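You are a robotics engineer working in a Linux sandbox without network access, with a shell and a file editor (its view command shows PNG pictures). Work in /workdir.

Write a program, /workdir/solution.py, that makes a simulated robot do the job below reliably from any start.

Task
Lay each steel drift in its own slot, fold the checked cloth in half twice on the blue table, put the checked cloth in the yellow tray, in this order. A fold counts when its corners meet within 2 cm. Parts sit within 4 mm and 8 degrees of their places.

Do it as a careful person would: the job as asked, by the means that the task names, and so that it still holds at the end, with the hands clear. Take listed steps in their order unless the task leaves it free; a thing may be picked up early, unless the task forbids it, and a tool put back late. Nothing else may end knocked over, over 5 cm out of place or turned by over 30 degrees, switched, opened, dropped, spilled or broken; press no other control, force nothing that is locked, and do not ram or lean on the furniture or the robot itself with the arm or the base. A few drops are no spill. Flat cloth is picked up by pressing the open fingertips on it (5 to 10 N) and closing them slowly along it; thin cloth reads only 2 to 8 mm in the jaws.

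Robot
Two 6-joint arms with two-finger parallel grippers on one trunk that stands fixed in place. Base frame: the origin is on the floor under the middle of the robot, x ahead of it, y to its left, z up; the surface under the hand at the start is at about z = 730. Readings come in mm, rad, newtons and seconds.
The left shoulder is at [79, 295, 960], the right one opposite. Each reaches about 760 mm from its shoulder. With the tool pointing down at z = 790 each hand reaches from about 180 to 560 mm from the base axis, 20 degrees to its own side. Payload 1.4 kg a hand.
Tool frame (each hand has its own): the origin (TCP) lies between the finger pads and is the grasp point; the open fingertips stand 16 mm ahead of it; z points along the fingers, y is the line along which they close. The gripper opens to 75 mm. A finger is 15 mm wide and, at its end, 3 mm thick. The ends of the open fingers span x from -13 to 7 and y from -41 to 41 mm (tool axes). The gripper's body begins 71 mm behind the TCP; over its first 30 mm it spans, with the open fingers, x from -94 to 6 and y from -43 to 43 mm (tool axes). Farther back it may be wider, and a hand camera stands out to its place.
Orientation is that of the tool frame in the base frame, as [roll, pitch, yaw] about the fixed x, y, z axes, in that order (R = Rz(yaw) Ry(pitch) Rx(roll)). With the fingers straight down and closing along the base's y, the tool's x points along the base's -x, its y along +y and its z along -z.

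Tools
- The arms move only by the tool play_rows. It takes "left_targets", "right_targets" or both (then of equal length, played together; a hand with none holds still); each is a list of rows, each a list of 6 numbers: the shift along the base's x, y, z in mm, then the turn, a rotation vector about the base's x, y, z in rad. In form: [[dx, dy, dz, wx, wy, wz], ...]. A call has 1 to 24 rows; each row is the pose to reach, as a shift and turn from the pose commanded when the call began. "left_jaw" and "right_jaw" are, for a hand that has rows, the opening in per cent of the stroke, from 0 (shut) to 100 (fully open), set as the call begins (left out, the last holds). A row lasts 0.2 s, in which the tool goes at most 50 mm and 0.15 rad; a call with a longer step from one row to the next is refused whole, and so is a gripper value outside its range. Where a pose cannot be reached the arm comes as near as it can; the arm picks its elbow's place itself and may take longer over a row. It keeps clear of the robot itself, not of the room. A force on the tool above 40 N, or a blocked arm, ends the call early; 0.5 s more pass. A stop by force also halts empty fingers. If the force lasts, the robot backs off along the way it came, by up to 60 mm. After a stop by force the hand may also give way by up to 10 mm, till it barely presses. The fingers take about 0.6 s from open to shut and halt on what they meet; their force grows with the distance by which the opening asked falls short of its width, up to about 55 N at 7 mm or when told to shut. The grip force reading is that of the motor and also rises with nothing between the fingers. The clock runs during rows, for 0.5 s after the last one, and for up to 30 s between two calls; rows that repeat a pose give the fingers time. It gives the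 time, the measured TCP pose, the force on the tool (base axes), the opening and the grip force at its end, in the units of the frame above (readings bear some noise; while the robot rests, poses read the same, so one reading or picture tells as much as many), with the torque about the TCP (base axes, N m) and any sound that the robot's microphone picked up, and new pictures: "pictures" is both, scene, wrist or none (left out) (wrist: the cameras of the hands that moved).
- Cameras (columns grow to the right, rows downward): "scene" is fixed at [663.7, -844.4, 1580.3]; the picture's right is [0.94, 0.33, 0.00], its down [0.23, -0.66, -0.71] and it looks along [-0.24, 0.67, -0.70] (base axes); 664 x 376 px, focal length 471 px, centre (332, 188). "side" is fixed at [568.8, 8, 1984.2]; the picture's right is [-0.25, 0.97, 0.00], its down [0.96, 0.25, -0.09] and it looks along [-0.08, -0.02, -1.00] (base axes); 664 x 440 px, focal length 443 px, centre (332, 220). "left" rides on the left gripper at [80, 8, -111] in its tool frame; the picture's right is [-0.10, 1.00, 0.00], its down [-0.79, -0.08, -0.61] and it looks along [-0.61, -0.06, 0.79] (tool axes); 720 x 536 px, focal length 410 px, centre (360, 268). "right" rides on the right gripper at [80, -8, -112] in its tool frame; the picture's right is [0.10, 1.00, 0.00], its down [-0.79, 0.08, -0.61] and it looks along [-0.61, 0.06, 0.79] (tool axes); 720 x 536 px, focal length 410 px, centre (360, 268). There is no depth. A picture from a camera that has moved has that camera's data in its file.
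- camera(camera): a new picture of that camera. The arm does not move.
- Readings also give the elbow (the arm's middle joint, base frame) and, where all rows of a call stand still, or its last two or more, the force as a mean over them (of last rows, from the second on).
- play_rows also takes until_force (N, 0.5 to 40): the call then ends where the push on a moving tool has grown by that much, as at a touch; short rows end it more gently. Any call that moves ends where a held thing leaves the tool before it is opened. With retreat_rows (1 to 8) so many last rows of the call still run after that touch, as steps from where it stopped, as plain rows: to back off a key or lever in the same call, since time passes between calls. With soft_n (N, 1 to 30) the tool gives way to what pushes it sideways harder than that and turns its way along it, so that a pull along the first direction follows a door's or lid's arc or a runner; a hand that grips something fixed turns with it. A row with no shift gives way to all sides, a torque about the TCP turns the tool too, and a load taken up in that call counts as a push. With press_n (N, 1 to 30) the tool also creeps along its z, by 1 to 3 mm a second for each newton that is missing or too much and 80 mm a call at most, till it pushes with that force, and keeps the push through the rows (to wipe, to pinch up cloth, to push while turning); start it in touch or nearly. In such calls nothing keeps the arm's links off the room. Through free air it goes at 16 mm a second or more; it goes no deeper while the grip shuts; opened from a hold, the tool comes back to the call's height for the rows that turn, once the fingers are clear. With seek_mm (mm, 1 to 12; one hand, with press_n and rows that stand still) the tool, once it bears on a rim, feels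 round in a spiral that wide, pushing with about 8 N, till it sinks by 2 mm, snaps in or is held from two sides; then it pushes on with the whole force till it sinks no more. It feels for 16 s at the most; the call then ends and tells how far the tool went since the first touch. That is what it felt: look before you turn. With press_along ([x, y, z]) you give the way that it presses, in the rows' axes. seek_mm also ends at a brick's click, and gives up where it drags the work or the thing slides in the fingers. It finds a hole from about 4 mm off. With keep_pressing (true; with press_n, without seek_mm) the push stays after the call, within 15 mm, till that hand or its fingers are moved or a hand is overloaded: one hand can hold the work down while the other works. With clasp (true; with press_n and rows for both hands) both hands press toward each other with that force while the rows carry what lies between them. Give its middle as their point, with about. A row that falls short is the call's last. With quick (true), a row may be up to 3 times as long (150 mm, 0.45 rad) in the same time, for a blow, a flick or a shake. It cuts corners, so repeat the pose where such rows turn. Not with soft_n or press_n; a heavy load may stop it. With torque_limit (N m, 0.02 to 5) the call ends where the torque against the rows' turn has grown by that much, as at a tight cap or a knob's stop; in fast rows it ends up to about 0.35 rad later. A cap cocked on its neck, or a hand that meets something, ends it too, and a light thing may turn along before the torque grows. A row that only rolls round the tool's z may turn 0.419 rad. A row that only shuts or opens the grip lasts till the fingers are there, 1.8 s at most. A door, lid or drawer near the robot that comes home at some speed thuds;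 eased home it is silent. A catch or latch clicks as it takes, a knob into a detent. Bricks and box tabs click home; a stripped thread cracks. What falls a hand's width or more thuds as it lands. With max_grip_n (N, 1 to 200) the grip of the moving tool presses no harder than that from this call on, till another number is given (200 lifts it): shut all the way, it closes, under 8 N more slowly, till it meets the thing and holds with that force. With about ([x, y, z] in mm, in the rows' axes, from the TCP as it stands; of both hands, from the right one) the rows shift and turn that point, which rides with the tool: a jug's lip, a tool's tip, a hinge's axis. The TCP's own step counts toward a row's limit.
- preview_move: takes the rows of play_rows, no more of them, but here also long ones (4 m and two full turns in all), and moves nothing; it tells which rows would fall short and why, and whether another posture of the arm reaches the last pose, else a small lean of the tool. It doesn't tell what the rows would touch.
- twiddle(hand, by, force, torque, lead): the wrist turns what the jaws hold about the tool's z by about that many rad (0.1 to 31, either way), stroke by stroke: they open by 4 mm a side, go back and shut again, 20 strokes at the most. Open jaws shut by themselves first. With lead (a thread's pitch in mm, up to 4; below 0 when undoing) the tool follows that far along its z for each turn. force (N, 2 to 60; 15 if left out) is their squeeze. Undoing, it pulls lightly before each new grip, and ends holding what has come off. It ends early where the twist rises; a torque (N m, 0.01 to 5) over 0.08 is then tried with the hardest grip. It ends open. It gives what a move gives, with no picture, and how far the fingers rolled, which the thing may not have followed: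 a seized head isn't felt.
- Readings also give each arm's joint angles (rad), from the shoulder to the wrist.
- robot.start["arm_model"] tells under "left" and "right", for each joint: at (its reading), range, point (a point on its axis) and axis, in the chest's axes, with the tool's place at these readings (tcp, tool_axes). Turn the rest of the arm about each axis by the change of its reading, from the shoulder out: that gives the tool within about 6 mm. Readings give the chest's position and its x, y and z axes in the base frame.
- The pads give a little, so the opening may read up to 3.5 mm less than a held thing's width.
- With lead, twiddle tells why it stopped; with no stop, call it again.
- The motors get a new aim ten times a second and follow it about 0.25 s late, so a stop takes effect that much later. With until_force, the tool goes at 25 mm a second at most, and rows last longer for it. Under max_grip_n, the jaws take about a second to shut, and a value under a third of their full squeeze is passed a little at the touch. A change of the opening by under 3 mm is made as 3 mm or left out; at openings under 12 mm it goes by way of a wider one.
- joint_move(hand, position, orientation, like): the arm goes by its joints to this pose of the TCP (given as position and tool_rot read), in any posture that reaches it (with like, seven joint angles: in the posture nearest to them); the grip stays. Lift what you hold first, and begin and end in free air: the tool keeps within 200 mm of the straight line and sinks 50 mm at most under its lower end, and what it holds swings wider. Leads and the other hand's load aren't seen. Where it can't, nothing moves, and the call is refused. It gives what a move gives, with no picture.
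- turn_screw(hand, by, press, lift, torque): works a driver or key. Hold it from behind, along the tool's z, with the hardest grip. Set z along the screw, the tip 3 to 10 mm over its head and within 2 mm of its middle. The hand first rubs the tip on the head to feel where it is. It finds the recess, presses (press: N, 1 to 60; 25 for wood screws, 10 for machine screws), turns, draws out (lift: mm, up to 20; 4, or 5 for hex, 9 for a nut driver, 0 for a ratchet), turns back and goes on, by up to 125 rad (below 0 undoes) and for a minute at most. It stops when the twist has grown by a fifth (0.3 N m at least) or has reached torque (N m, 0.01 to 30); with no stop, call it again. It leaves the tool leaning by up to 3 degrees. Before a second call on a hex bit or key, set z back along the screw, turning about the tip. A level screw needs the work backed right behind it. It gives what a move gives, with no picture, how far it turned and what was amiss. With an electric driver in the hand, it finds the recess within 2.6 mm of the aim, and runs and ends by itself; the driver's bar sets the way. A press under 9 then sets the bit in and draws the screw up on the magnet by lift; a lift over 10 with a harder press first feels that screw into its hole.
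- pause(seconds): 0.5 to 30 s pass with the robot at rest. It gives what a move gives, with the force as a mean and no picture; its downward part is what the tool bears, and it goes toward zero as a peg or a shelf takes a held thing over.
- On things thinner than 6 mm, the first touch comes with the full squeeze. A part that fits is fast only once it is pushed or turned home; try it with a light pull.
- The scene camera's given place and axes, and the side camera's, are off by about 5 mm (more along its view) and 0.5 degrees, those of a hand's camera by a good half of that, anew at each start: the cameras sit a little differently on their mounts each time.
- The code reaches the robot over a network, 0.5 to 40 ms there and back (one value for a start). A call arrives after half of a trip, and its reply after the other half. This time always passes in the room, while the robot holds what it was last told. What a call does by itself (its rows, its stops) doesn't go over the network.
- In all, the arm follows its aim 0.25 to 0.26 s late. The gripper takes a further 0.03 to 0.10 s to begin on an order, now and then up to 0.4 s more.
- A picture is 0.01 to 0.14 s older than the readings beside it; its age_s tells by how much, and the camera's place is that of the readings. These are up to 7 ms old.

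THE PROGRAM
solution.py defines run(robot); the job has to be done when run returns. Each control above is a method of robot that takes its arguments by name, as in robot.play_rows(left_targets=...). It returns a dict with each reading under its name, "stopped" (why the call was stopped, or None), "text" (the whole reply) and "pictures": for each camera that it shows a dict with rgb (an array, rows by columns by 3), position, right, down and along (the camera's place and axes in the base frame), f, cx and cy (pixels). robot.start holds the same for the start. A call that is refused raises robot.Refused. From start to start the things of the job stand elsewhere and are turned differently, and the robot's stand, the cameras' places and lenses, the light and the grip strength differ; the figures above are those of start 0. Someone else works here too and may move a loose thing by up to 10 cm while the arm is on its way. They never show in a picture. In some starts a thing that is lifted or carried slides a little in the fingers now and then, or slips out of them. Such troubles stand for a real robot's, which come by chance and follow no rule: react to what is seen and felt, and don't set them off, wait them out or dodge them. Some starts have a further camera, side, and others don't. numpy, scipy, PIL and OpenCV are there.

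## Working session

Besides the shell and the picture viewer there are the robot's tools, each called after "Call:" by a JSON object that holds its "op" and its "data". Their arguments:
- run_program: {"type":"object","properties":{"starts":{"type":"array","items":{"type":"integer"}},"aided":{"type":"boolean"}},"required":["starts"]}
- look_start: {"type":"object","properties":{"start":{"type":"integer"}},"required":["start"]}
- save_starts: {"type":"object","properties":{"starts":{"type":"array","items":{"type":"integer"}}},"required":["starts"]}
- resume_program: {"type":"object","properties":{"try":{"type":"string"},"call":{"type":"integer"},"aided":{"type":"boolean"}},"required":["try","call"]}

Start 0 reads:
time_s: 0.0
left_position: [330.0, 216.7, 952.3]
left_tool_rot: [3.136, 0.0, 3.142]
left_ft_force: [0.5, 0.0, 0.8]
left_wrist_torque: [-0.01, -0.01, 0.01]
left_gripper_width: 75.0
left_finger_force: 0.0
left_joint angles: [0.262, 0.206, 0.0, 1.707, 1.229, 1.576, 0.262]
left_elbow: [131.9, 281.1, 1218.0]
right_position: [269.4, -49.6, 952.4]
right_tool_rot: [3.141, 0.007, -3.14]
right_ft_force: [-0.5, -0.1, 0.8]
right_wrist_torque: [0.01, 0.0, 0.03]
right_gripper_width: 75.0
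right_finger_force: 0.1
right_joint angles: [0.782, 0.321, 0.0, 1.559, 1.257, 1.576, 0.78]
right_elbow: [132.9, -226.9, 1211.2]
chest position: [-0.2, 0.0, 960.0]
chest axes: [[1.0, -0.0004, 0.0], [0.0004, 1.0, 0.0], [0.0, 0.0, 1.0]]
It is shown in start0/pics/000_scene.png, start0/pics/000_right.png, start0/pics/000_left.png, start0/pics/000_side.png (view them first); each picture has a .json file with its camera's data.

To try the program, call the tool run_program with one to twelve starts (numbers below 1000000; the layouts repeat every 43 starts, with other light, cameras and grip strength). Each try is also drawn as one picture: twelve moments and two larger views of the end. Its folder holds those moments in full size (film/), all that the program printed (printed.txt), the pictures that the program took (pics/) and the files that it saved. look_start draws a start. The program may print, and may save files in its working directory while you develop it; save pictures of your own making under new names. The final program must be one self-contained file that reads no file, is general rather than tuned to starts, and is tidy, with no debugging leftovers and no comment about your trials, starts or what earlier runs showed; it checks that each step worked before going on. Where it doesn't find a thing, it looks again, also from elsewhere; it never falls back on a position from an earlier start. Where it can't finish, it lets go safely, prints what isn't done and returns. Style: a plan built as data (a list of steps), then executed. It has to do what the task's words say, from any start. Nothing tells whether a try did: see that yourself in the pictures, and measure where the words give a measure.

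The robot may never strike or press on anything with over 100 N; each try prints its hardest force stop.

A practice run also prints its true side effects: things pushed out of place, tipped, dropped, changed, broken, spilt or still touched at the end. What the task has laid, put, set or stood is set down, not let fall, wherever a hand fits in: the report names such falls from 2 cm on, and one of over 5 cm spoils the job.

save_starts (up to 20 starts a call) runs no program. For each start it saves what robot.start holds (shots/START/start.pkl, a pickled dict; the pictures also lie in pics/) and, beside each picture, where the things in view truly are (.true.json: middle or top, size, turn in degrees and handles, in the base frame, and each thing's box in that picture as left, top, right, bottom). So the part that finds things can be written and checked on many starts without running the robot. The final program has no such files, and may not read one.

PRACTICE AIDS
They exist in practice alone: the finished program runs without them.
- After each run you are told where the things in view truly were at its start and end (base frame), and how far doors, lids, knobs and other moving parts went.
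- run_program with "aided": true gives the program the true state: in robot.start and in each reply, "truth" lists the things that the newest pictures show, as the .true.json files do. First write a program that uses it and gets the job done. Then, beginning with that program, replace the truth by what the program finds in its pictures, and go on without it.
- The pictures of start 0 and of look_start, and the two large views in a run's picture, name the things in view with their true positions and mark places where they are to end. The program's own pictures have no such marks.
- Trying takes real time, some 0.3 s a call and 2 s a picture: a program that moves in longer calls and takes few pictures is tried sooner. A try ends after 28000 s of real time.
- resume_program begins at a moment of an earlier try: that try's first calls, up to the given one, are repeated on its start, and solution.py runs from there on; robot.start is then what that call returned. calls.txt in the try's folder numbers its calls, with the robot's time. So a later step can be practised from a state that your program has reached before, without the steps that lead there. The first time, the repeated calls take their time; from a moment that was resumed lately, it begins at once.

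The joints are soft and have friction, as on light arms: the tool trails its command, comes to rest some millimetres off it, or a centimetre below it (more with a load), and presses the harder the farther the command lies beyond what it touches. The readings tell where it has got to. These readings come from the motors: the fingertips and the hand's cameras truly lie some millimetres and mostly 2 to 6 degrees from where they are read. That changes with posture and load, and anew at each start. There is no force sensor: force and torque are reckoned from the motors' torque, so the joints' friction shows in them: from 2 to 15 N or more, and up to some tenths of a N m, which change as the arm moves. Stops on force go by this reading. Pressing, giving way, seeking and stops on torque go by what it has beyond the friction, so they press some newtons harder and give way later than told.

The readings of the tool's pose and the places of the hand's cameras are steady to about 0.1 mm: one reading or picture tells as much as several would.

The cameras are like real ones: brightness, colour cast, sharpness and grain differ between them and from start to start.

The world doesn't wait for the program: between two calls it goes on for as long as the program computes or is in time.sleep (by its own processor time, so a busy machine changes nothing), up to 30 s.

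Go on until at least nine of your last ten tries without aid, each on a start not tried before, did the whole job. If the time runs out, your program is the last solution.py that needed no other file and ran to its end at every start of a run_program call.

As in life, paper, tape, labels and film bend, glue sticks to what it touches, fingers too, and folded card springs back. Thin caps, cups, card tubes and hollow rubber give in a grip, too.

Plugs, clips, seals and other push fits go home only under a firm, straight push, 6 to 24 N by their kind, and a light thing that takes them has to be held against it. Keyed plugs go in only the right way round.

```bash
cd /workdir; ls -laR . | head -60; nproc; free -g; python3 -c "import cv2, numpy, scipy; print(cv2.__version__, numpy.__version__, scipy.__version__)"; cat start0/pics/*.json
```

```text
.:
total 16
drwxr-xr-x  4 agent agent 4096 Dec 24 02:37 .
drwxr-xr-x 22 root  root  4096 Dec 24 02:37 ..
drwxr-xr-x  2 agent agent 4096 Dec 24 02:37 pics
drwxr-xr-x  3 agent agent 4096 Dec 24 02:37 start0

./pics:
total 8
drwxr-xr-x 2 agent agent 4096 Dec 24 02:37 .
drwxr-xr-x 4 agent agent 4096 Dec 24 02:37 ..

./start0:
total 12
drwxr-xr-x 3 agent agent 4096 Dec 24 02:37 .
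drwxr-xr-x 4 agent agent 4096 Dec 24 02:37 ..
drwxr-xr-x 2 agent agent 4096 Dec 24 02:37 pics

./start0/pics:
total 1952
drwxr-xr-x 2 agent agent   4096 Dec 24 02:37 .
drwxr-xr-x 3 agent agent   4096 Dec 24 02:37 ..
-rw-r--r-- 1 agent agent    197 Jan  1  1970 000_left.json
-rw-r--r-- 1 agent agent 562008 Jan  1  1970 000_left.png
-rw-r--r-- 1 agent agent    195 Jan  1  1970 000_right.json
-rw-r--r-- 1 agent agent 553912 Jan  1  1970 000_right.png
-rw-r--r-- 1 agent agent    194 Jan  1  1970 000_scene.json
-rw-r--r-- 1 agent agent 413488 Jan  1  1970 000_scene.png
-rw-r--r-- 1 agent agent    194 Jan  1  1970 000_side.json
-rw-r--r-- 1 agent agent 435232 Jan  1  1970 000_side.png
2
               total        used        free      shared  buff/cache   available
Mem:               3           0           3           0           0           3
Swap:              0           0           0
4.12.0 2.3.5 1.16.1
{"position": [249.9, 223.6, 1063.3], "right": [0.0985, 0.9951, 0.0077], "down": [0.7871, -0.0827, 0.6113], "along": [0.6089, -0.0542, -0.7913], "f": 409.6, "cx": 360.0, "cy": 268.0, "age_s": 0.038}{"position": [187.6, -58.6, 1064.1], "right": [-0.0981, 0.9952, 0.0015], "down": [0.7825, 0.0762, 0.618], "along": [0.6149, 0.0618, -0.7862], "f": 409.6, "cx": 360.0, "cy": 268.0, "age_s": 0.026}{"position": [663.7, -844.4, 1580.3], "right": [0.9436, 0.3311, 0.0], "down": [0.233, -0.664, -0.7105], "along": [-0.2352, 0.6704, -0.7037], "f": 470.6, "cx": 332.0, "cy": 188.0, "age_s": 0.064}{"position": [568.8, 8.0, 1984.2], "right": [-0.2501, 0.9682, 0.0], "down": [0.9646, 0.2492, -0.0867], "along": [-0.0839, -0.0217, -0.9962], "f": 443.3, "cx": 332.0, "cy": 220.0, "age_s": 0.101}
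```

View /workdir/start0/pics/000_scene.png

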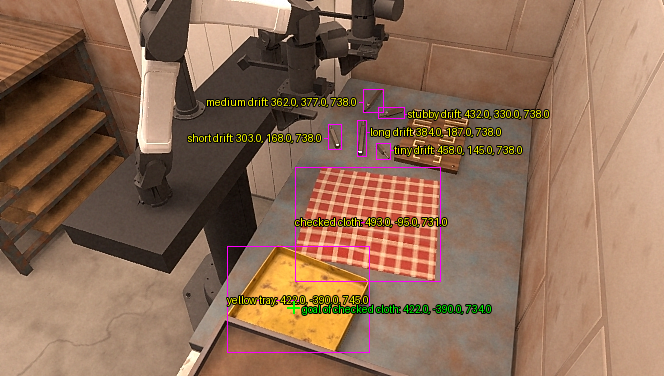

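View /workdir/start0/pics/000_right.png

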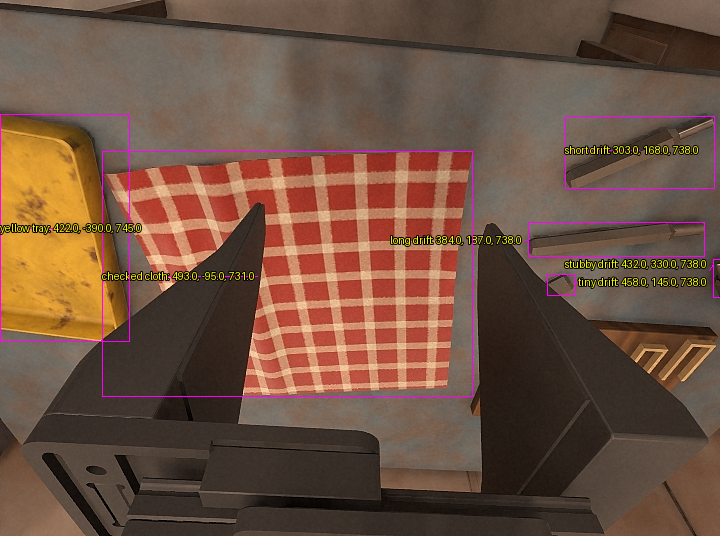

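View /workdir/start0/pics/000_left.png

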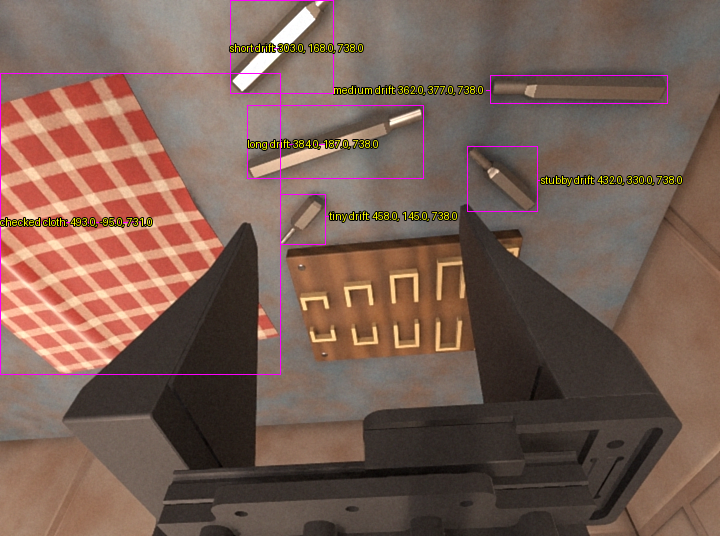

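View /workdir/start0/pics/000_side.png

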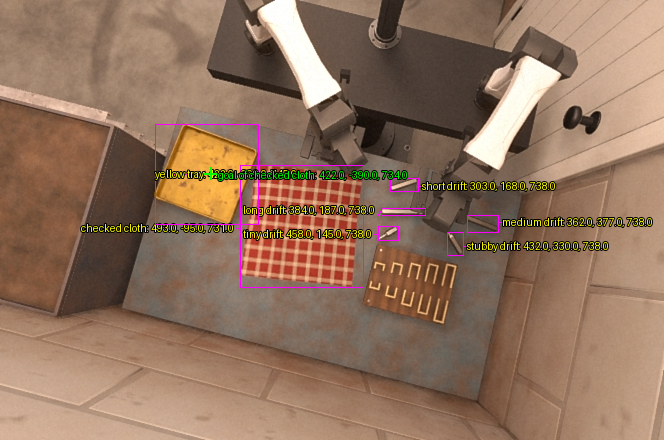

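Call:
{"op": "save_starts", "data": {"starts": [0,1,2,3,4,5,6,7,8,9,10,11,12,13,14,15,16,17,18,19]}}

```text
shots/0: start.pkl, pics/000_scene.true.json, pics/000_right.true.json, pics/000_left.true.json, pics/000_side.true.json
shots/1: start.pkl, pics/000_scene.true.json, pics/000_right.true.json, pics/000_left.true.json, pics/000_side.true.json
shots/2: start.pkl, pics/000_scene.true.json, pics/000_right.true.json, pics/000_left.true.json, pics/000_side.true.json
shots/3: start.pkl, pics/000_scene.true.json, pics/000_right.true.json, pics/000_left.true.json, pics/000_side.true.json
shots/4: start.pkl, pics/000_scene.true.json, pics/000_right.true.json, pics/000_left.true.json, pics/000_side.true.json
shots/5: start.pkl, pics/000_scene.true.json, pics/000_right.true.json, pics/000_left.true.json, pics/000_side.true.json
shots/6: start.pkl, pics/000_scene.true.json, pics/000_right.true.json, pics/000_left.true.json, pics/000_side.true.json
shots/7: start.pkl, pics/000_scene.true.json, pics/000_right.true.json, pics/000_left.true.json, pics/000_side.true.json
shots/8: start.pkl, pics/000_scene.true.json, pics/000_right.true.json, pics/000_left.true.json, pics/000_side.true.json
shots/9: start.pkl, pics/000_scene.true.json, pics/000_right.true.json, pics/000_left.true.json, pics/000_side.true.json
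shots/10: start.pkl, pics/000_scene.true.json, pics/000_right.true.json, pics/000_left.true.json, pics/000_side.true.json
shots/11: start.pkl, pics/000_scene.true.json, pics/000_right.true.json, pics/000_left.true.json, pics/000_side.true.json
shots/12: start.pkl, pics/000_scene.true.json, pics/000_right.true.json, pics/000_left.true.json, pics/000_side.true.json
shots/13: start.pkl, pics/000_scene.true.json, pics/000_right.true.json, pics/000_left.true.json, pics/000_side.true.json
shots/14: start.pkl, pics/000_scene.true.json, pics/000_right.true.json, pics/000_left.true.json, pics/000_side.true.json
shots/15: start.pkl, pics/000_scene.true.json, pics/000_right.true.json, pics/000_left.true.json, pics/000_side.true.json
shots/16: start.pkl, pics/000_scene.true.json, pics/000_right.true.json, pics/000_left.true.json, pics/000_side.true.json
shots/17: start.pkl, pics/000_scene.true.json, pics/000_right.true.json, pics/000_left.true.json, pics/000_side.true.json
shots/18: start.pkl, pics/000_scene.true.json, pics/000_right.true.json, pics/000_left.true.json, pics/000_side.true.json
shots/19: start.pkl, pics/000_scene.true.json, pics/000_right.true.json, pics/000_left.true.json, pics/000_side.true.json
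```

```bash
cd /workdir; ls shots/0 shots/0/pics; cat shots/0/pics/000_side.true.json; echo; python3 -c "
import pickle
d=pickle.load(open('shots/0/start.pkl','rb'))
for k,v in d.items():
    if k=='pictures':
        for c,p in v.items(): print(c,{a:(b if a!='rgb' else b.shape) for a,b in p.items()})
    else: print(k,repr(v))
"
```

```text
shots/0:
pics
start.pkl

shots/0/pics:
000_left.json
000_left.png
000_left.true.json
000_right.json
000_right.png
000_right.true.json
000_scene.json
000_scene.png
000_scene.true.json
000_side.json
000_side.png
000_side.true.json
{"time_s": 0.0, "things": [{"name": "long drift", "centre": [384.0, 187.0, 738.0], "size": [150.0, 18.0, 16.0], "yaw": 103.0, "tilt": 0, "foot_top_z": [730.0, 746.0], "box": [381, 208, 425, 215]}, {"name": "medium drift", "centre": [362.0, 377.0, 738.0], "size": [128.0, 18.0, 16.0], "yaw": -97.0, "tilt": 0, "foot_top_z": [730.0, 746.0], "box": [467, 215, 498, 232]}, {"name": "short drift", "centre": [303.0, 168.0, 738.0], "size": [106.0, 18.0, 16.0], "yaw": 123.0, "tilt": 0, "foot_top_z": [730.0, 746.0], "box": [390, 178, 418, 191]}, {"name": "stubby drift", "centre": [432.0, 330.0, 738.0], "size": [84.0, 18.0, 16.0], "yaw": -136.0, "tilt": 0, "foot_top_z": [730.0, 746.0], "box": [447, 232, 463, 255]}, {"name": "tiny drift", "centre": [458.0, 145.0, 738.0], "size": [62.0, 18.0, 16.0], "yaw": -45.0, "tilt": 0, "foot_top_z": [730.0, 746.0], "box": [378, 226, 398, 240]}, {"name": "checked cloth", "centre": [493.0, -95.0, 731.0], "corners": [[361.0, -270.0, 731.0], [673.0, -228.0, 731.0], [628.0, 84.0, 731.0], [316.0, 38.0, 731.0]], "top_z": 741.0, "own_corners": [[316.0, 38.0, 731.0], [361.0, -270.0, 731.0], [673.0, -228.0, 731.0], [628.0, 84.0, 731.0]], "lies_open": 1.0, "box": [240, 165, 363, 287]}, {"name":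 "blue table", "top": [545.0, -15.0, 730.0], "size": [1000.0, 580.0], "yaw": -90.0}, {"name": "yellow tray", "top": [422.0, -390.0, 734.0], "size": [219.0, 219.0], "yaw": -96.0}, {"name": "yellow tray", "centre": [422.0, -390.0, 745.0], "size": [225.0, 225.0, 30.0], "yaw": -96.0, "tilt": 0, "foot_top_z": [730.0, 760.0], "box": [155, 124, 258, 224]}]}
stopped None
text 'time_s: 0.0\nleft_position: [330.0, 216.7, 952.3]\nleft_tool_rot: [3.136, 0.0, 3.142]\nleft_ft_force: [0.5, 0.0, 0.8]\nleft_wrist_torque: [-0.01, -0.01, 0.01]\nleft_gripper_width: 75.0\nleft_finger_force: 0.0\nleft_joint angles: [0.262, 0.206, 0.0, 1.707, 1.229, 1.576, 0.262]\nleft_elbow: [131.9, 281.1, 1218.0]\nright_position: [269.4, -49.6, 952.4]\nright_tool_rot: [3.141, 0.007, -3.14]\nright_ft_force: [-0.5, -0.1, 0.8]\nright_wrist_torque: [0.01, 0.0, 0.03]\nright_gripper_width: 75.0\nright_finger_force: 0.1\nright_joint angles: [0.782, 0.321, 0.0, 1.559, 1.257, 1.576, 0.78]\nright_elbow: [132.9, -226.9, 1211.2]\nchest position: [-0.2, 0.0, 960.0]\nchest axes: [[1.0, -0.0004, 0.0], [0.0004, 1.0, 0.0], [0.0, 0.0, 1.0]]'
time_s 0.0
left_position [330.0, 216.7, 952.3]
left_tool_rot [3.136, 0.0, 3.142]
left_ft_force [0.5, 0.0, 0.8]
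left_wrist_torque [-0.01, -0.01, 0.01]
left_gripper_width 75.0
left_finger_force 0.0
left_joint angles [0.262, 0.206, 0.0, 1.707, 1.229, 1.576, 0.262]
left_elbow [131.9, 281.1, 1218.0]
right_position [269.4, -49.6, 952.4]
right_tool_rot [3.141, 0.007, -3.14]
right_ft_force [-0.5, -0.1, 0.8]
right_wrist_torque [0.01, 0.0, 0.03]
right_gripper_width 75.0
right_finger_force 0.1
right_joint angles [0.782, 0.321, 0.0, 1.559, 1.257, 1.576, 0.78]
right_elbow [132.9, -226.9, 1211.2]
chest position [-0.2, 0.0, 960.0]
chest axes [[1.0, -0.0004, 0.0], [0.0004, 1.0, 0.0], [0.0, 0.0, 1.0]]
scene {'position': array([ 663.7, -844.4, 1580.3]), 'right': array([0.9436, 0.3311, 0.    ]), 'down': array([ 0.233 , -0.664 , -0.7105]), 'along': array([-0.2352,  0.6704, -0.7037]), 'f': 470.6, 'cx': 332.0, 'cy': 188.0, 'age_s': 0.064, 'rgb': (376, 664, 3)}
right {'position': array([ 187.6,  -58.6, 1064.1]), 'right': array([-0.0981,  0.9952,  0.0015]), 'down': array([0.7825, 0.0762, 0.618 ]), 'along': array([ 0.6149,  0.0618, -0.7862]), 'f': 409.6, 'cx': 360.0, 'cy': 268.0, 'age_s': 0.026, 'rgb': (536, 720, 3)}
left {'position': array([ 249.9,  223.6, 1063.3]), 'right': array([0.0985, 0.9951, 0.0077]), 'down': array([ 0.7871, -0.0827,  0.6113]), 'along': array([ 0.6089, -0.0542, -0.7913]), 'f': 409.6, 'cx': 360.0, 'cy': 268.0, 'age_s': 0.038, 'rgb': (536, 720, 3)}
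side {'position': array([ 568.8,    8. , 1984.2]), 'right': array([-0.2501,  0.9682,  0.    ]), 'down': array([ 0.9646,  0.2492, -0.0867]), 'along': array([-0.0839, -0.0217, -0.9962]), 'f': 443.3, 'cx': 332.0, 'cy': 220.0, 'age_s': 0.101, 'rgb': (440, 664, 3)}
arm_model {'left': {'at': [0.26162, 0.20665, 0.0, 1.70693, 1.22924, 1.57638, 0.26162], 'range': [[-2.58309, 3.01942], [-1.53589, 2.05949], [0.0, 0.0], [0.03491, 3.05433], [-1.53589, 1.53589], [0.03491, 3.10669], [-2.05949, 2.05949]], 'point': [[60.0, 300.0, -40.9], [79.3, 294.8, 0.0], [79.3, 294.8, 0.0], [131.6, 280.8, 258.4], [374.0, 215.9, 232.6], [412.1, 205.7, 158.5], [373.9, 216.1, 123.3]], 'axis': [[0.0, 0.0, -1.0], [0.2586, 0.966, 0.0], [0.0, 0.0, 0.0], [0.2586, 0.966, 0.0], [0.2586, 0.966, 0.0], [0.966, -0.2586, -0.0012], [-0.0003, -0.0056, 1.0]], 'slides': [False, False, False, False, False, False, False], 'tcp': [330.0, 216.9, -7.7], 'tool_axes': [[-1.0, 0.0, -0.0003], [0.0, 1.0, 0.0056], [0.0003, 0.0056, -1.0]]}, 'right': {'at': [0.78208, 0.32097, 0.0, 1.55893, 1.25646, 1.57638, 0.78016], 'range': [[-2.58309, 3.01942], [-1.53589, 2.05949], [0.0, 0.0], [0.03491, 3.05433], [-1.53589, 1.53589], [0.03491, 3.10669], [-2.05949, 2.05949]], 'point': [[60.0, -300.0, -40.9], [74.2, -285.9, 0.0], [74.2, -285.9, 0.0], [133.3, -227.2, 250.5], [311.8, -49.9, 233.2], [340.1, -21.8, 159.4], [312.4, -49.6, 123.9]], 'axis': [[0.0, 0.0, 1.0], [-0.7047, 0.7095, 0.0], [0.0, 0.0, 0.0], [-0.7047, 0.7095, 0.0], [-0.7047, 0.7095, 0.0], [-0.7095, -0.7047, -0.0054], [0.0077, -0.0001, -1.0]], 'slides': [False, False, False, False, False, False, False], 'tcp': [269.4, -49.7, -7.5], 'tool_axes': [[-1.0, -0.0018, -0.0077], [-0.0018, 1.0, -0.0001], [0.0077, -0.0001, -1.0]]}}
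```

Call:
{"op": "save_starts", "data": {"starts": [20,21,22,23,24,25,26,27,28,29,30,31,32,33,34,35,36,37,38,39]}}

```text
shots/20: start.pkl, pics/000_scene.true.json, pics/000_right.true.json, pics/000_left.true.json, pics/000_side.true.json
shots/21: start.pkl, pics/000_scene.true.json, pics/000_right.true.json, pics/000_left.true.json, pics/000_side.true.json
shots/22: start.pkl, pics/000_scene.true.json, pics/000_right.true.json, pics/000_left.true.json, pics/000_side.true.json
shots/23: start.pkl, pics/000_scene.true.json, pics/000_right.true.json, pics/000_left.true.json, pics/000_side.true.json
shots/24: start.pkl, pics/000_scene.true.json, pics/000_right.true.json, pics/000_left.true.json, pics/000_side.true.json
shots/25: start.pkl, pics/000_scene.true.json, pics/000_right.true.json, pics/000_left.true.json, pics/000_side.true.json
shots/26: start.pkl, pics/000_scene.true.json, pics/000_right.true.json, pics/000_left.true.json, pics/000_side.true.json
shots/27: start.pkl, pics/000_scene.true.json, pics/000_right.true.json, pics/000_left.true.json, pics/000_side.true.json
shots/28: start.pkl, pics/000_scene.true.json, pics/000_right.true.json, pics/000_left.true.json, pics/000_side.true.json
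shots/29: start.pkl, pics/000_scene.true.json, pics/000_right.true.json, pics/000_left.true.json, pics/000_side.true.json
shots/30: start.pkl, pics/000_scene.true.json, pics/000_right.true.json, pics/000_left.true.json, pics/000_side.true.json
shots/31: start.pkl, pics/000_scene.true.json, pics/000_right.true.json, pics/000_left.true.json, pics/000_side.true.json
shots/32: start.pkl, pics/000_scene.true.json, pics/000_right.true.json, pics/000_left.true.json, pics/000_side.true.json
shots/33: start.pkl, pics/000_scene.true.json, pics/000_right.true.json, pics/000_left.true.json, pics/000_side.true.json
shots/34: start.pkl, pics/000_scene.true.json, pics/000_right.true.json, pics/000_left.true.json, pics/000_side.true.json
shots/35: start.pkl, pics/000_scene.true.json, pics/000_right.true.json, pics/000_left.true.json, pics/000_side.true.json
shots/36: start.pkl, pics/000_scene.true.json, pics/000_right.true.json, pics/000_left.true.json, pics/000_side.true.json
shots/37: start.pkl, pics/000_scene.true.json, pics/000_right.true.json, pics/000_left.true.json, pics/000_side.true.json
shots/38: start.pkl, pics/000_scene.true.json, pics/000_right.true.json, pics/000_left.true.json, pics/000_side.true.json
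shots/39: start.pkl, pics/000_scene.true.json, pics/000_right.true.json, pics/000_left.true.json, pics/000_side.true.json
```

Call:
{"op": "save_starts", "data": {"starts": [40,41,42,43,44,45,46,47,48,49,50,51,52,53,54,55,56,57,58,59]}}

```text
shots/40: start.pkl, pics/000_scene.true.json, pics/000_right.true.json, pics/000_left.true.json, pics/000_side.true.json
shots/41: start.pkl, pics/000_scene.true.json, pics/000_right.true.json, pics/000_left.true.json, pics/000_side.true.json
shots/42: start.pkl, pics/000_scene.true.json, pics/000_right.true.json, pics/000_left.true.json, pics/000_side.true.json
shots/43: start.pkl, pics/000_scene.true.json, pics/000_right.true.json, pics/000_left.true.json, pics/000_side.true.json
shots/44: start.pkl, pics/000_scene.true.json, pics/000_right.true.json, pics/000_left.true.json, pics/000_side.true.json
shots/45: start.pkl, pics/000_scene.true.json, pics/000_right.true.json, pics/000_left.true.json, pics/000_side.true.json
shots/46: start.pkl, pics/000_scene.true.json, pics/000_right.true.json, pics/000_left.true.json, pics/000_side.true.json
shots/47: start.pkl, pics/000_scene.true.json, pics/000_right.true.json, pics/000_left.true.json, pics/000_side.true.json
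shots/48: start.pkl, pics/000_scene.true.json, pics/000_right.true.json, pics/000_left.true.json, pics/000_side.true.json
shots/49: start.pkl, pics/000_scene.true.json, pics/000_right.true.json, pics/000_left.true.json, pics/000_side.true.json
shots/50: start.pkl, pics/000_scene.true.json, pics/000_right.true.json, pics/000_left.true.json, pics/000_side.true.json
shots/51: start.pkl, pics/000_scene.true.json, pics/000_right.true.json, pics/000_left.true.json, pics/000_side.true.json
shots/52: start.pkl, pics/000_scene.true.json, pics/000_right.true.json, pics/000_left.true.json, pics/000_side.true.json
shots/53: start.pkl, pics/000_scene.true.json, pics/000_right.true.json, pics/000_left.true.json, pics/000_side.true.json
shots/54: start.pkl, pics/000_scene.true.json, pics/000_right.true.json, pics/000_left.true.json, pics/000_side.true.json
shots/55: start.pkl, pics/000_scene.true.json, pics/000_right.true.json, pics/000_left.true.json, pics/000_side.true.json
shots/56: start.pkl, pics/000_scene.true.json, pics/000_right.true.json, pics/000_left.true.json, pics/000_side.true.json
shots/57: start.pkl, pics/000_scene.true.json, pics/000_right.true.json, pics/000_left.true.json, pics/000_side.true.json
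shots/58: start.pkl, pics/000_scene.true.json, pics/000_right.true.json, pics/000_left.true.json, pics/000_side.true.json
shots/59: start.pkl, pics/000_scene.true.json, pics/000_right.true.json, pics/000_left.true.json, pics/000_side.true.json
```

```bash
cd /workdir; mkdir -p dev; cat > dev/summ.py <<'E'
import pickle, json, glob, numpy as np
for s in range(60):
    d=pickle.load(open(f'shots/{s}/start.pkl','rb'))
    T={}
    for f in glob.glob(f'shots/{s}/pics/*.true.json'):
        for t in json.load(open(f))['things']:
            T[t['name']+('_top' if 'top' in t else '')]=t
    print(s,list(d['pictures']), d['left_position'], d['right_position'], d['chest position'])
    for n,t in T.items():
        if 'drift' in n: print('    ',n,t['centre'],t['size'],t['yaw'],end=';')
    print()
    for n,t in T.items():
        if 'drift' not in n: print('    ',n,{k:v for k,v in t.items() if k not in('name','box','own_corners','tilt')})
E
python3 dev/summ.py > dev/summ.txt; head -c 14000 dev/summ.txt
cat > dev/mont.py <<'E'
import pickle,sys,cv2,numpy as np
cam=sys.argv[1]; ss=list(map(int,sys.argv[3:]))
ims=[]
for s in ss:
    d=pickle.load(open(f'shots/{s}/start.pkl','rb'))
    if cam in d['pictures']:
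        im=d['pictures'][cam]['rgb'][:,:,::-1].copy()
        cv2.putText(im,str(s),(5,25),0,0.9,(0,255,0),2); ims.append(im)
while len(ims)%3: ims.append(ims[0]*0)
cv2.imwrite(sys.argv[2],np.vstack([np.hstack(ims[i:i+3]) for i in range(0,len(ims),3)]))
E
python3 dev/mont.py scene dev/m1.png 1 2 3 4 5 6 7 8 9 10 11 12
```

```text
0 ['scene', 'right', 'left', 'side'] [330.0, 216.7, 952.3] [269.4, -49.6, 952.4] [-0.2, 0.0, 960.0]
     long drift [384.0, 187.0, 738.0] [150.0, 18.0, 16.0] 103.0;     medium drift [362.0, 377.0, 738.0] [128.0, 18.0, 16.0] -97.0;     short drift [303.0, 168.0, 738.0] [106.0, 18.0, 16.0] 123.0;     stubby drift [432.0, 330.0, 738.0] [84.0, 18.0, 16.0] -136.0;     tiny drift [458.0, 145.0, 738.0] [62.0, 18.0, 16.0] -45.0;
     checked cloth {'centre': [493.0, -95.0, 731.0], 'corners': [[361.0, -270.0, 731.0], [673.0, -228.0, 731.0], [628.0, 84.0, 731.0], [316.0, 38.0, 731.0]], 'top_z': 741.0, 'lies_open': 1.0}
     blue table_top {'top': [545.0, -15.0, 730.0], 'size': [1000.0, 580.0], 'yaw': -90.0}
     yellow tray_top {'top': [422.0, -390.0, 734.0], 'size': [219.0, 219.0], 'yaw': -96.0}
     yellow tray {'centre': [422.0, -390.0, 745.0], 'size': [225.0, 225.0, 30.0], 'yaw': -96.0, 'foot_top_z': [730.0, 760.0]}
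1 ['scene', 'right', 'left', 'side'] [293.4, 263.8, 952.3] [265.8, -62.2, 985.1] [0.1, 0.1, 960.0]
     long drift [380.0, 444.0, 738.0] [150.0, 18.0, 16.0] -85.0;     medium drift [303.0, 175.0, 738.0] [128.0, 18.0, 16.0] 106.0;     short drift [384.0, 268.0, 738.0] [106.0, 18.0, 16.0] -103.0;     stubby drift [452.0, 263.0, 738.0] [84.0, 18.0, 16.0] 90.0;     tiny drift [380.0, 159.0, 738.0] [62.0, 18.0, 16.0] 161.0;
     checked cloth {'centre': [485.0, -35.0, 731.0], 'corners': [[350.0, -210.0, 731.0], [662.0, -173.0, 731.0], [625.0, 141.0, 731.0], [312.0, 103.0, 731.0]], 'top_z': 740.0, 'lies_open': 1.0}
     blue table_top {'top': [545.0, 35.0, 730.0], 'size': [1000.0, 580.0], 'yaw': -90.0}
     yellow tray_top {'top': [429.0, -353.0, 734.0], 'size': [219.0, 219.0], 'yaw': -86.0}
     yellow tray {'centre': [429.0, -353.0, 745.0], 'size': [225.0, 225.0, 30.0], 'yaw': -86.0, 'foot_top_z': [730.0, 760.0]}
2 ['scene', 'right', 'left', 'side'] [350.7, 261.8, 952.1] [269.3, -47.9, 974.1] [0.1, -0.1, 960.0]
     long drift [417.0, 245.0, 738.0] [150.0, 18.0, 16.0] -92.0;     medium drift [348.0, 169.0, 738.0] [128.0, 18.0, 16.0] -107.0;     short drift [458.0, 225.0, 738.0] [106.0, 18.0, 16.0] -96.0;     stubby drift [460.0, 394.0, 738.0] [84.0, 18.0, 16.0] 103.0;     tiny drift [477.0, 118.0, 738.0] [62.0, 18.0, 16.0] -103.0;
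     checked cloth {'centre': [516.0, -73.0, 731.0], 'corners': [[384.0, -250.0, 731.0], [694.0, -208.0, 731.0], [653.0, 104.0, 731.0], [341.0, 63.0, 731.0]], 'top_z': 740.0, 'lies_open': 1.0}
     blue table_top {'top': [595.0, -15.0, 730.0], 'size': [1000.0, 580.0], 'yaw': -90.0}
     yellow tray_top {'top': [495.0, -387.0, 734.0], 'size': [219.0, 219.0], 'yaw': -93.0}
3 ['scene', 'right', 'left', 'side'] [328.5, 222.8, 996.6] [268.5, -51.4, 1004.5] [0.1, -0.1, 960.2]
     long drift [367.0, 248.0, 738.0] [150.0, 18.0, 16.0] 93.0;     medium drift [320.0, 302.0, 738.0] [128.0, 18.0, 16.0] -84.0;     short drift [415.0, 275.0, 738.0] [106.0, 18.0, 16.0] -85.0;     stubby drift [533.0, 467.0, 738.0] [84.0, 18.0, 16.0] -60.0;     tiny drift [438.0, 168.0, 738.0] [62.0, 18.0, 16.0] -88.0;
     checked cloth {'centre': [435.0, -31.0, 731.0], 'corners': [[307.0, -211.0, 731.0], [617.0, -162.0, 731.0], [568.0, 150.0, 731.0], [257.0, 101.0, 731.0]], 'top_z': 740.0, 'lies_open': 1.0}
     blue table_top {'top': [545.0, 35.0, 730.0], 'size': [1000.0, 580.0], 'yaw': -90.0}
     yellow tray_top {'top': [479.0, -329.0, 734.0], 'size': [219.0, 219.0], 'yaw': -90.0}
     yellow tray {'centre': [479.0, -329.0, 745.0], 'size': [225.0, 225.0, 30.0], 'yaw': -90.0, 'foot_top_z': [730.0, 760.0]}
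4 ['scene', 'right', 'left', 'side'] [329.6, 282.7, 1017.9] [270.2, -46.3, 972.9] [0.0, -0.1, 960.0]
     long drift [403.0, 308.0, 738.0] [150.0, 18.0, 16.0] -96.0;     medium drift [344.0, 189.0, 738.0] [128.0, 18.0, 16.0] 101.0;     short drift [450.0, 251.0, 738.0] [106.0, 18.0, 16.0] -94.0;     stubby drift [485.0, 403.0, 738.0] [84.0, 18.0, 16.0] 163.0;     tiny drift [427.0, 147.0, 738.0] [62.0, 18.0, 16.0] -100.0;
     checked cloth {'centre': [515.0, -30.0, 731.0], 'corners': [[392.0, -214.0, 731.0], [700.0, -156.0, 731.0], [642.0, 154.0, 731.0], [333.0, 96.0, 731.0]], 'top_z': 740.0, 'lies_open': 1.0}
     blue table_top {'top': [595.0, 35.0, 730.0], 'size': [1000.0, 580.0], 'yaw': -90.0}
     yellow tray_top {'top': [560.0, -338.0, 734.0], 'size': [219.0, 219.0], 'yaw': -94.0}
5 ['scene', 'right', 'left', 'side'] [285.9, 169.8, 989.4] [319.6, -98.7, 952.6] [-0.1, -0.0, 960.0]
     long drift [358.0, 360.0, 738.0] [150.0, 18.0, 16.0] 7.0;     medium drift [267.0, 261.0, 738.0] [128.0, 18.0, 16.0] 80.0;     short drift [380.0, 291.0, 738.0] [106.0, 18.0, 16.0] -157.0;     stubby drift [299.0, 101.0, 738.0] [84.0, 18.0, 16.0] -42.0;     tiny drift [431.0, 172.0, 738.0] [62.0, 18.0, 16.0] 55.0;
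     checked cloth {'centre': [520.0, -92.0, 731.0], 'corners': [[382.0, -263.0, 731.0], [695.0, -231.0, 731.0], [661.0, 82.0, 731.0], [348.0, 48.0, 731.0]], 'top_z': 741.0, 'lies_open': 1.0}
     blue table_top {'top': [545.0, -15.0, 730.0], 'size': [1000.0, 580.0], 'yaw': -90.0}
     yellow tray_top {'top': [504.0, -377.0, 734.0], 'size': [219.0, 219.0], 'yaw': -92.0}
     yellow tray {'centre': [504.0, -377.0, 745.0], 'size': [225.0, 225.0, 30.0], 'yaw': -92.0, 'foot_top_z': [730.0, 760.0]}
6 ['scene', 'right', 'left', 'side'] [341.7, 196.9, 952.3] [267.9, -53.5, 1000.4] [0.2, -0.1, 960.0]
     long drift [272.0, 142.0, 738.0] [150.0, 18.0, 16.0] 101.0;     medium drift [303.0, 372.0, 738.0] [128.0, 18.0, 16.0] 98.0;     short drift [369.0, 146.0, 738.0] [106.0, 18.0, 16.0] 103.0;     stubby drift [476.0, 326.0, 738.0] [84.0, 18.0, 16.0] -89.0;     tiny drift [366.0, 306.0, 738.0] [62.0, 18.0, 16.0] 103.0;
     checked cloth {'centre': [485.0, -85.0, 731.0], 'corners': [[350.0, -260.0, 731.0], [662.0, -223.0, 731.0], [624.0, 91.0, 731.0], [312.0, 53.0, 731.0]], 'top_z': 740.0, 'lies_open': 1.0}
     blue table_top {'top': [545.0, -15.0, 730.0], 'size': [1000.0, 580.0], 'yaw': -90.0}
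     yellow tray_top {'top': [534.0, -403.0, 734.0], 'size': [219.0, 219.0], 'yaw': -94.0}
7 ['scene', 'right', 'left', 'side'] [332.0, 270.0, 1020.9] [271.0, -25.0, 952.5] [-0.0, 0.0, 959.9]
     long drift [369.0, 307.0, 738.0] [150.0, 18.0, 16.0] -93.0;     medium drift [327.0, 388.0, 738.0] [128.0, 18.0, 16.0] 93.0;     short drift [294.0, 167.0, 738.0] [106.0, 18.0, 16.0] -71.0;     stubby drift [411.0, 354.0, 738.0] [84.0, 18.0, 16.0] 89.0;     tiny drift [372.0, 166.0, 738.0] [62.0, 18.0, 16.0] 68.0;
     checked cloth {'centre': [448.0, -38.0, 731.0], 'corners': [[303.0, -205.0, 731.0], [616.0, -186.0, 731.0], [598.0, 129.0, 731.0], [283.0, 110.0, 731.0]], 'top_z': 740.0, 'lies_open': 1.0}
     blue table_top {'top': [545.0, 35.0, 730.0], 'size': [1000.0, 580.0], 'yaw': -90.0}
     yellow tray_top {'top': [461.0, -355.0, 734.0], 'size': [219.0, 219.0], 'yaw': -92.0}
     yellow tray {'centre': [461.0, -355.0, 745.0], 'size': [225.0, 225.0, 30.0], 'yaw': -92.0, 'foot_top_z': [730.0, 760.0]}
8 ['scene', 'right', 'left', 'side'] [360.6, 320.2, 954.9] [266.8, -58.6, 952.6] [-0.1, -0.0, 960.1]
     long drift [410.0, 238.0, 738.0] [150.0, 18.0, 16.0] -99.0;     medium drift [327.0, 251.0, 738.0] [128.0, 18.0, 16.0] 115.0;     short drift [457.0, 286.0, 738.0] [106.0, 18.0, 16.0] -91.0;     stubby drift [421.0, 416.0, 738.0] [84.0, 18.0, 16.0] -23.0;     tiny drift [497.0, 164.0, 738.0] [62.0, 18.0, 16.0] -122.0;
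     checked cloth {'centre': [562.0, -28.0, 731.0], 'corners': [[412.0, -190.0, 731.0], [725.0, -181.0, 731.0], [717.0, 134.0, 731.0], [402.0, 125.0, 731.0]], 'top_z': 740.0, 'lies_open': 1.0}
     blue table_top {'top': [595.0, 35.0, 730.0], 'size': [1000.0, 580.0], 'yaw': -90.0}
     yellow tray_top {'top': [587.0, -342.0, 734.0], 'size': [219.0, 219.0], 'yaw': -79.0}
9 ['scene', 'right', 'left', 'side'] [315.3, 232.4, 987.3] [267.3, -49.3, 952.7] [0.0, -0.0, 959.9]
     long drift [384.0, 300.0, 738.0] [150.0, 18.0, 16.0] -101.0;     medium drift [305.0, 194.0, 738.0] [128.0, 18.0, 16.0] -117.0;     short drift [472.0, 433.0, 738.0] [106.0, 18.0, 16.0] -145.0;     stubby drift [292.0, 394.0, 738.0] [84.0, 18.0, 16.0] -49.0;     tiny drift [446.0, 224.0, 738.0] [62.0, 18.0, 16.0] -64.0;
     checked cloth {'centre': [485.0, -35.0, 731.0], 'corners': [[350.0, -210.0, 731.0], [662.0, -173.0, 731.0], [625.0, 141.0, 731.0], [312.0, 103.0, 731.0]], 'top_z': 740.0, 'lies_open': 1.0}
     blue table_top {'top': [545.0, 35.0, 730.0], 'size': [1000.0, 580.0], 'yaw': -90.0}
     yellow tray_top {'top': [568.0, -346.0, 734.0], 'size': [219.0, 219.0], 'yaw': -90.0}
10 ['scene', 'right', 'left', 'side'] [293.3, 159.4, 999.7] [315.3, -106.6, 953.0] [0.0, 0.2, 959.8]
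     long drift [498.0, 107.0, 738.0] [150.0, 18.0, 16.0] -176.0;     medium drift [366.0, 319.0, 738.0] [128.0, 18.0, 16.0] 79.0;     short drift [448.0, 193.0, 738.0] [106.0, 18.0, 16.0] -102.0;     stubby drift [514.0, 249.0, 738.0] [84.0, 18.0, 16.0] 118.0;     tiny drift [356.0, 188.0, 738.0] [62.0, 18.0, 16.0] -115.0;
     checked cloth {'centre': [535.0, -85.0, 731.0], 'corners': [[400.0, -260.0, 731.0], [712.0, -223.0, 731.0], [674.0, 91.0, 731.0], [362.0, 53.0, 731.0]], 'top_z': 740.0, 'lies_open': 1.0}
     blue table_top {'top': [595.0, -15.0, 730.0], 'size': [1000.0, 580.0], 'yaw': -90.0}
     yellow tray_top {'top': [522.0, -403.0, 734.0], 'size': [219.0, 219.0], 'yaw': -93.0}
     yellow tray {'centre': [522.0, -403.0, 745.0], 'size': [225.0, 225.0, 30.0], 'yaw': -93.0, 'foot_top_z': [730.0, 760.0]}
11 ['scene', 'right', 'left', 'side'] [371.1, 292.8, 952.4] [323.1, -79.9, 952.7] [-0.2, 0.1, 960.1]
     long drift [430.0, 419.0, 738.0] [150.0, 18.0, 16.0] -94.0;     medium drift [361.0, 310.0, 738.0] [128.0, 18.0, 16.0] 107.0;     short drift [448.0, 202.0, 738.0] [106.0, 18.0, 16.0] 75.0;     stubby drift [481.0, 326.0, 738.0] [84.0, 18.0, 16.0] 73.0;     tiny drift [518.0, 159.0, 738.0] [62.0, 18.0, 16.0] 100.0;
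     checked cloth {'centre': [546.0, -40.0, 731.0], 'corners': [[414.0, -218.0, 731.0], [725.0, -175.0, 731.0], [683.0, 138.0, 731.0], [370.0, 95.0, 731.0]], 'top_z': 740.0, 'lies_open': 1.0}
     blue table_top {'top': [595.0, 35.0, 730.0], 'size': [1000.0, 580.0], 'yaw': -90.0}
     yellow tray_top {'top': [542.0, -329.0, 734.0], 'size': [219.0, 219.0], 'yaw': -88.0}
     yellow tray {'centre': [542.0, -329.0, 745.0], 'size': [225.0, 225.0, 30.0], 'yaw': -88.0, 'foot_top_z': [730.0, 760.0]}
12 ['scene', 'right', 'left', 'side'] [341.5, 200.5, 952.5] [325.9, -77.0, 953.0] [0.1, -0.0, 960.0]
     long drift [437.0, 168.0, 738.0] [150.0, 18.0, 16.0] -92.0;     medium drift [354.0, 342.0, 738.0] [128.0, 18.0, 16.0] -85.0;     short drift [444.0, 367.0, 738.0] [106.0, 18.0, 16.0] -108.0;     stubby drift [500.0, 348.0, 738.0] [84.0, 18.0, 16.0] 96.0;     tiny drift [512.0, 120.0, 738.0] [62.0, 18.0, 16.0] -132.0;
     checked cloth {'centre': [602.0, -88.0, 731.0], 'corners': [[459.0, -252.0, 731.0], [774.0, -231.0, 731.0], [747.0, 83.0, 731.0], [433.0, 55.0, 731.0]], 'top_z': 741.0, 'lies_open': 1.0}
     blue table_top {'top': [595.0, -15.0, 730.0], 'size': [1000.0, 580.0], 'yaw': -90.0}
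     yellow tray_top {'top': [562.0, -370.0, 734.0], 'size': [219.0, 219.0], 'yaw': -92.0}
     yellow tray {'centre': [562.0, -370.0, 745.0], 'size': [225.0, 225.0, 30.0], 'yaw': -92.0, 'foot_top_z': [730.0, 760.0]}
13 ['scene', 'right', 'left', 'side'] [309.9, 240.2, 952.3] [271.1, -35.1, 996.2] [0.1, -0.1, 960.0]
     long drift [405.0, 260.0, 738.0] [150.0, 18.0, 16.0] -92.0;     medium drift [345.0, 279.0, 738.0] [128.0, 18.0, 16.0] 89.0;     short drift [493.0, 305.0, 738.0] [106.0, 18.0, 16.0] 147.0;     stubby drift [517.0, 441.0, 738.0] [84.0, 18.0, 16.0] -161.0;     tiny drift [435.0, 131.0, 738.0] [62.0, 18.0, 16.0] -5.0;
     checked cloth {'centre': [535.0, -35.0, 731.0], 'corners': [[400.0, -210.0, 731.0], [712.0, -173.0, 731.0], [674.0, 141.0, 731.0], [362.0, 103.0, 731.0]], 'top_z': 740.0, 'lies_open': 1.0}
     blue table_top {'top': [595.0, 35.0, 730.0], 'size': [1000.0, 580.0], 'yaw': -90.0}
     yellow tray_top {'top': [587.0, -355.0, 734.0], 'size': [219.0, 219.0], 'yaw': -87.0}
14 ['scene', 'right', 'left', 'side'] [380.7, 292.5, 952.5] [271.5, -5.8, 952.7] [0.1, -0.1, 960.1]
     long drift [292.0, 326.0, 738.0] [150.0, 18.0, 16.0] -84.0;     medium drift [240.0, 157.0, 738.0] [128.0, 18.0, 16.0] -91.0;     short drift [402.0, 254.0, 738.0] [106.0, 18.0, 16.0] -83.0;     stubby drift [400.0, 408.0, 738.0] [84.0, 18.0, 16.0] 25.0;     tiny drift [241.0, 299.0, 738.0] [62.0, 18.0, 16.0] 101.0;
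     checked cloth {'centre': [441.0, -49.0, 731.0], 'corners': [[308.0, -225.0, 731.0], [619.0, -184.0, 731.0], [579.0, 128.0, 731.0], [266.0, 87.0, 731.0]], 'top_z': 740.0, 'lies_open': 1.0}
     blue table_top {'top': [495.0, 35.0, 730.0], 'size': [1000.0, 580.0], 'yaw': -90.0}
     yellow tray_top {'top': [374.0, -344.0, 734.0], 'size': [219.0, 219.0], 'yaw': -95.0}
     yellow tray {'centre': [374.0, -344.0, 745.0], 'size': [225.0, 225.0, 30.0], 'yaw': -95.0, 'foot_top_z': [730.0, 760.0]}
15 ['scene', 'right', 'left', 'side'] [361.3, 160.1, 953.0] [302.3, -138.7, 999.4] [-0.0, -0.1, 960.0]
     long drift [309.0, 207.0, 738.0] [150.0, 18.0, 16.0] -90.0;     medium drift [432.0, 151.0, 738.0] [128.0, 18.0, 16.0] 84.0;     short drift [485.0, 90.0, 738.0] [106.0, 18.0, 16.0] -90.0;     stubby drift [552.0, 370.0, 738.0] [84.0, 18.0, 16.0] -169.0;     tiny drift [386.0, 50.0, 738.0] [62.0, 18.0, 16.0] -167.0;
     checked cloth {'centre': [574.0, -138.0, 731.0], 'corners': [[435.0, -310.0, 731.0], [747.0, -280.0, 731.0], [718.0, 34.0, 731.0], [404.0, 4.0, 731.0]], 'top_z': 740.0, 'lies_open': 1.0}
     blue table_top {'top': [595.0, -65.0, 730.0], 'size': [1000.0, 580.0], 'yaw': -90.0}
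     yellow tray_top {'top': [439.0, -448.0, 734.0], 'size': [219.0, 219.0], 'yaw': -93.0}
     yellow tray {'centre': [439.0, -448.0, 745.0], 'size': [225.0, 225.0, 30.0], 'yaw': -93.0, '
```

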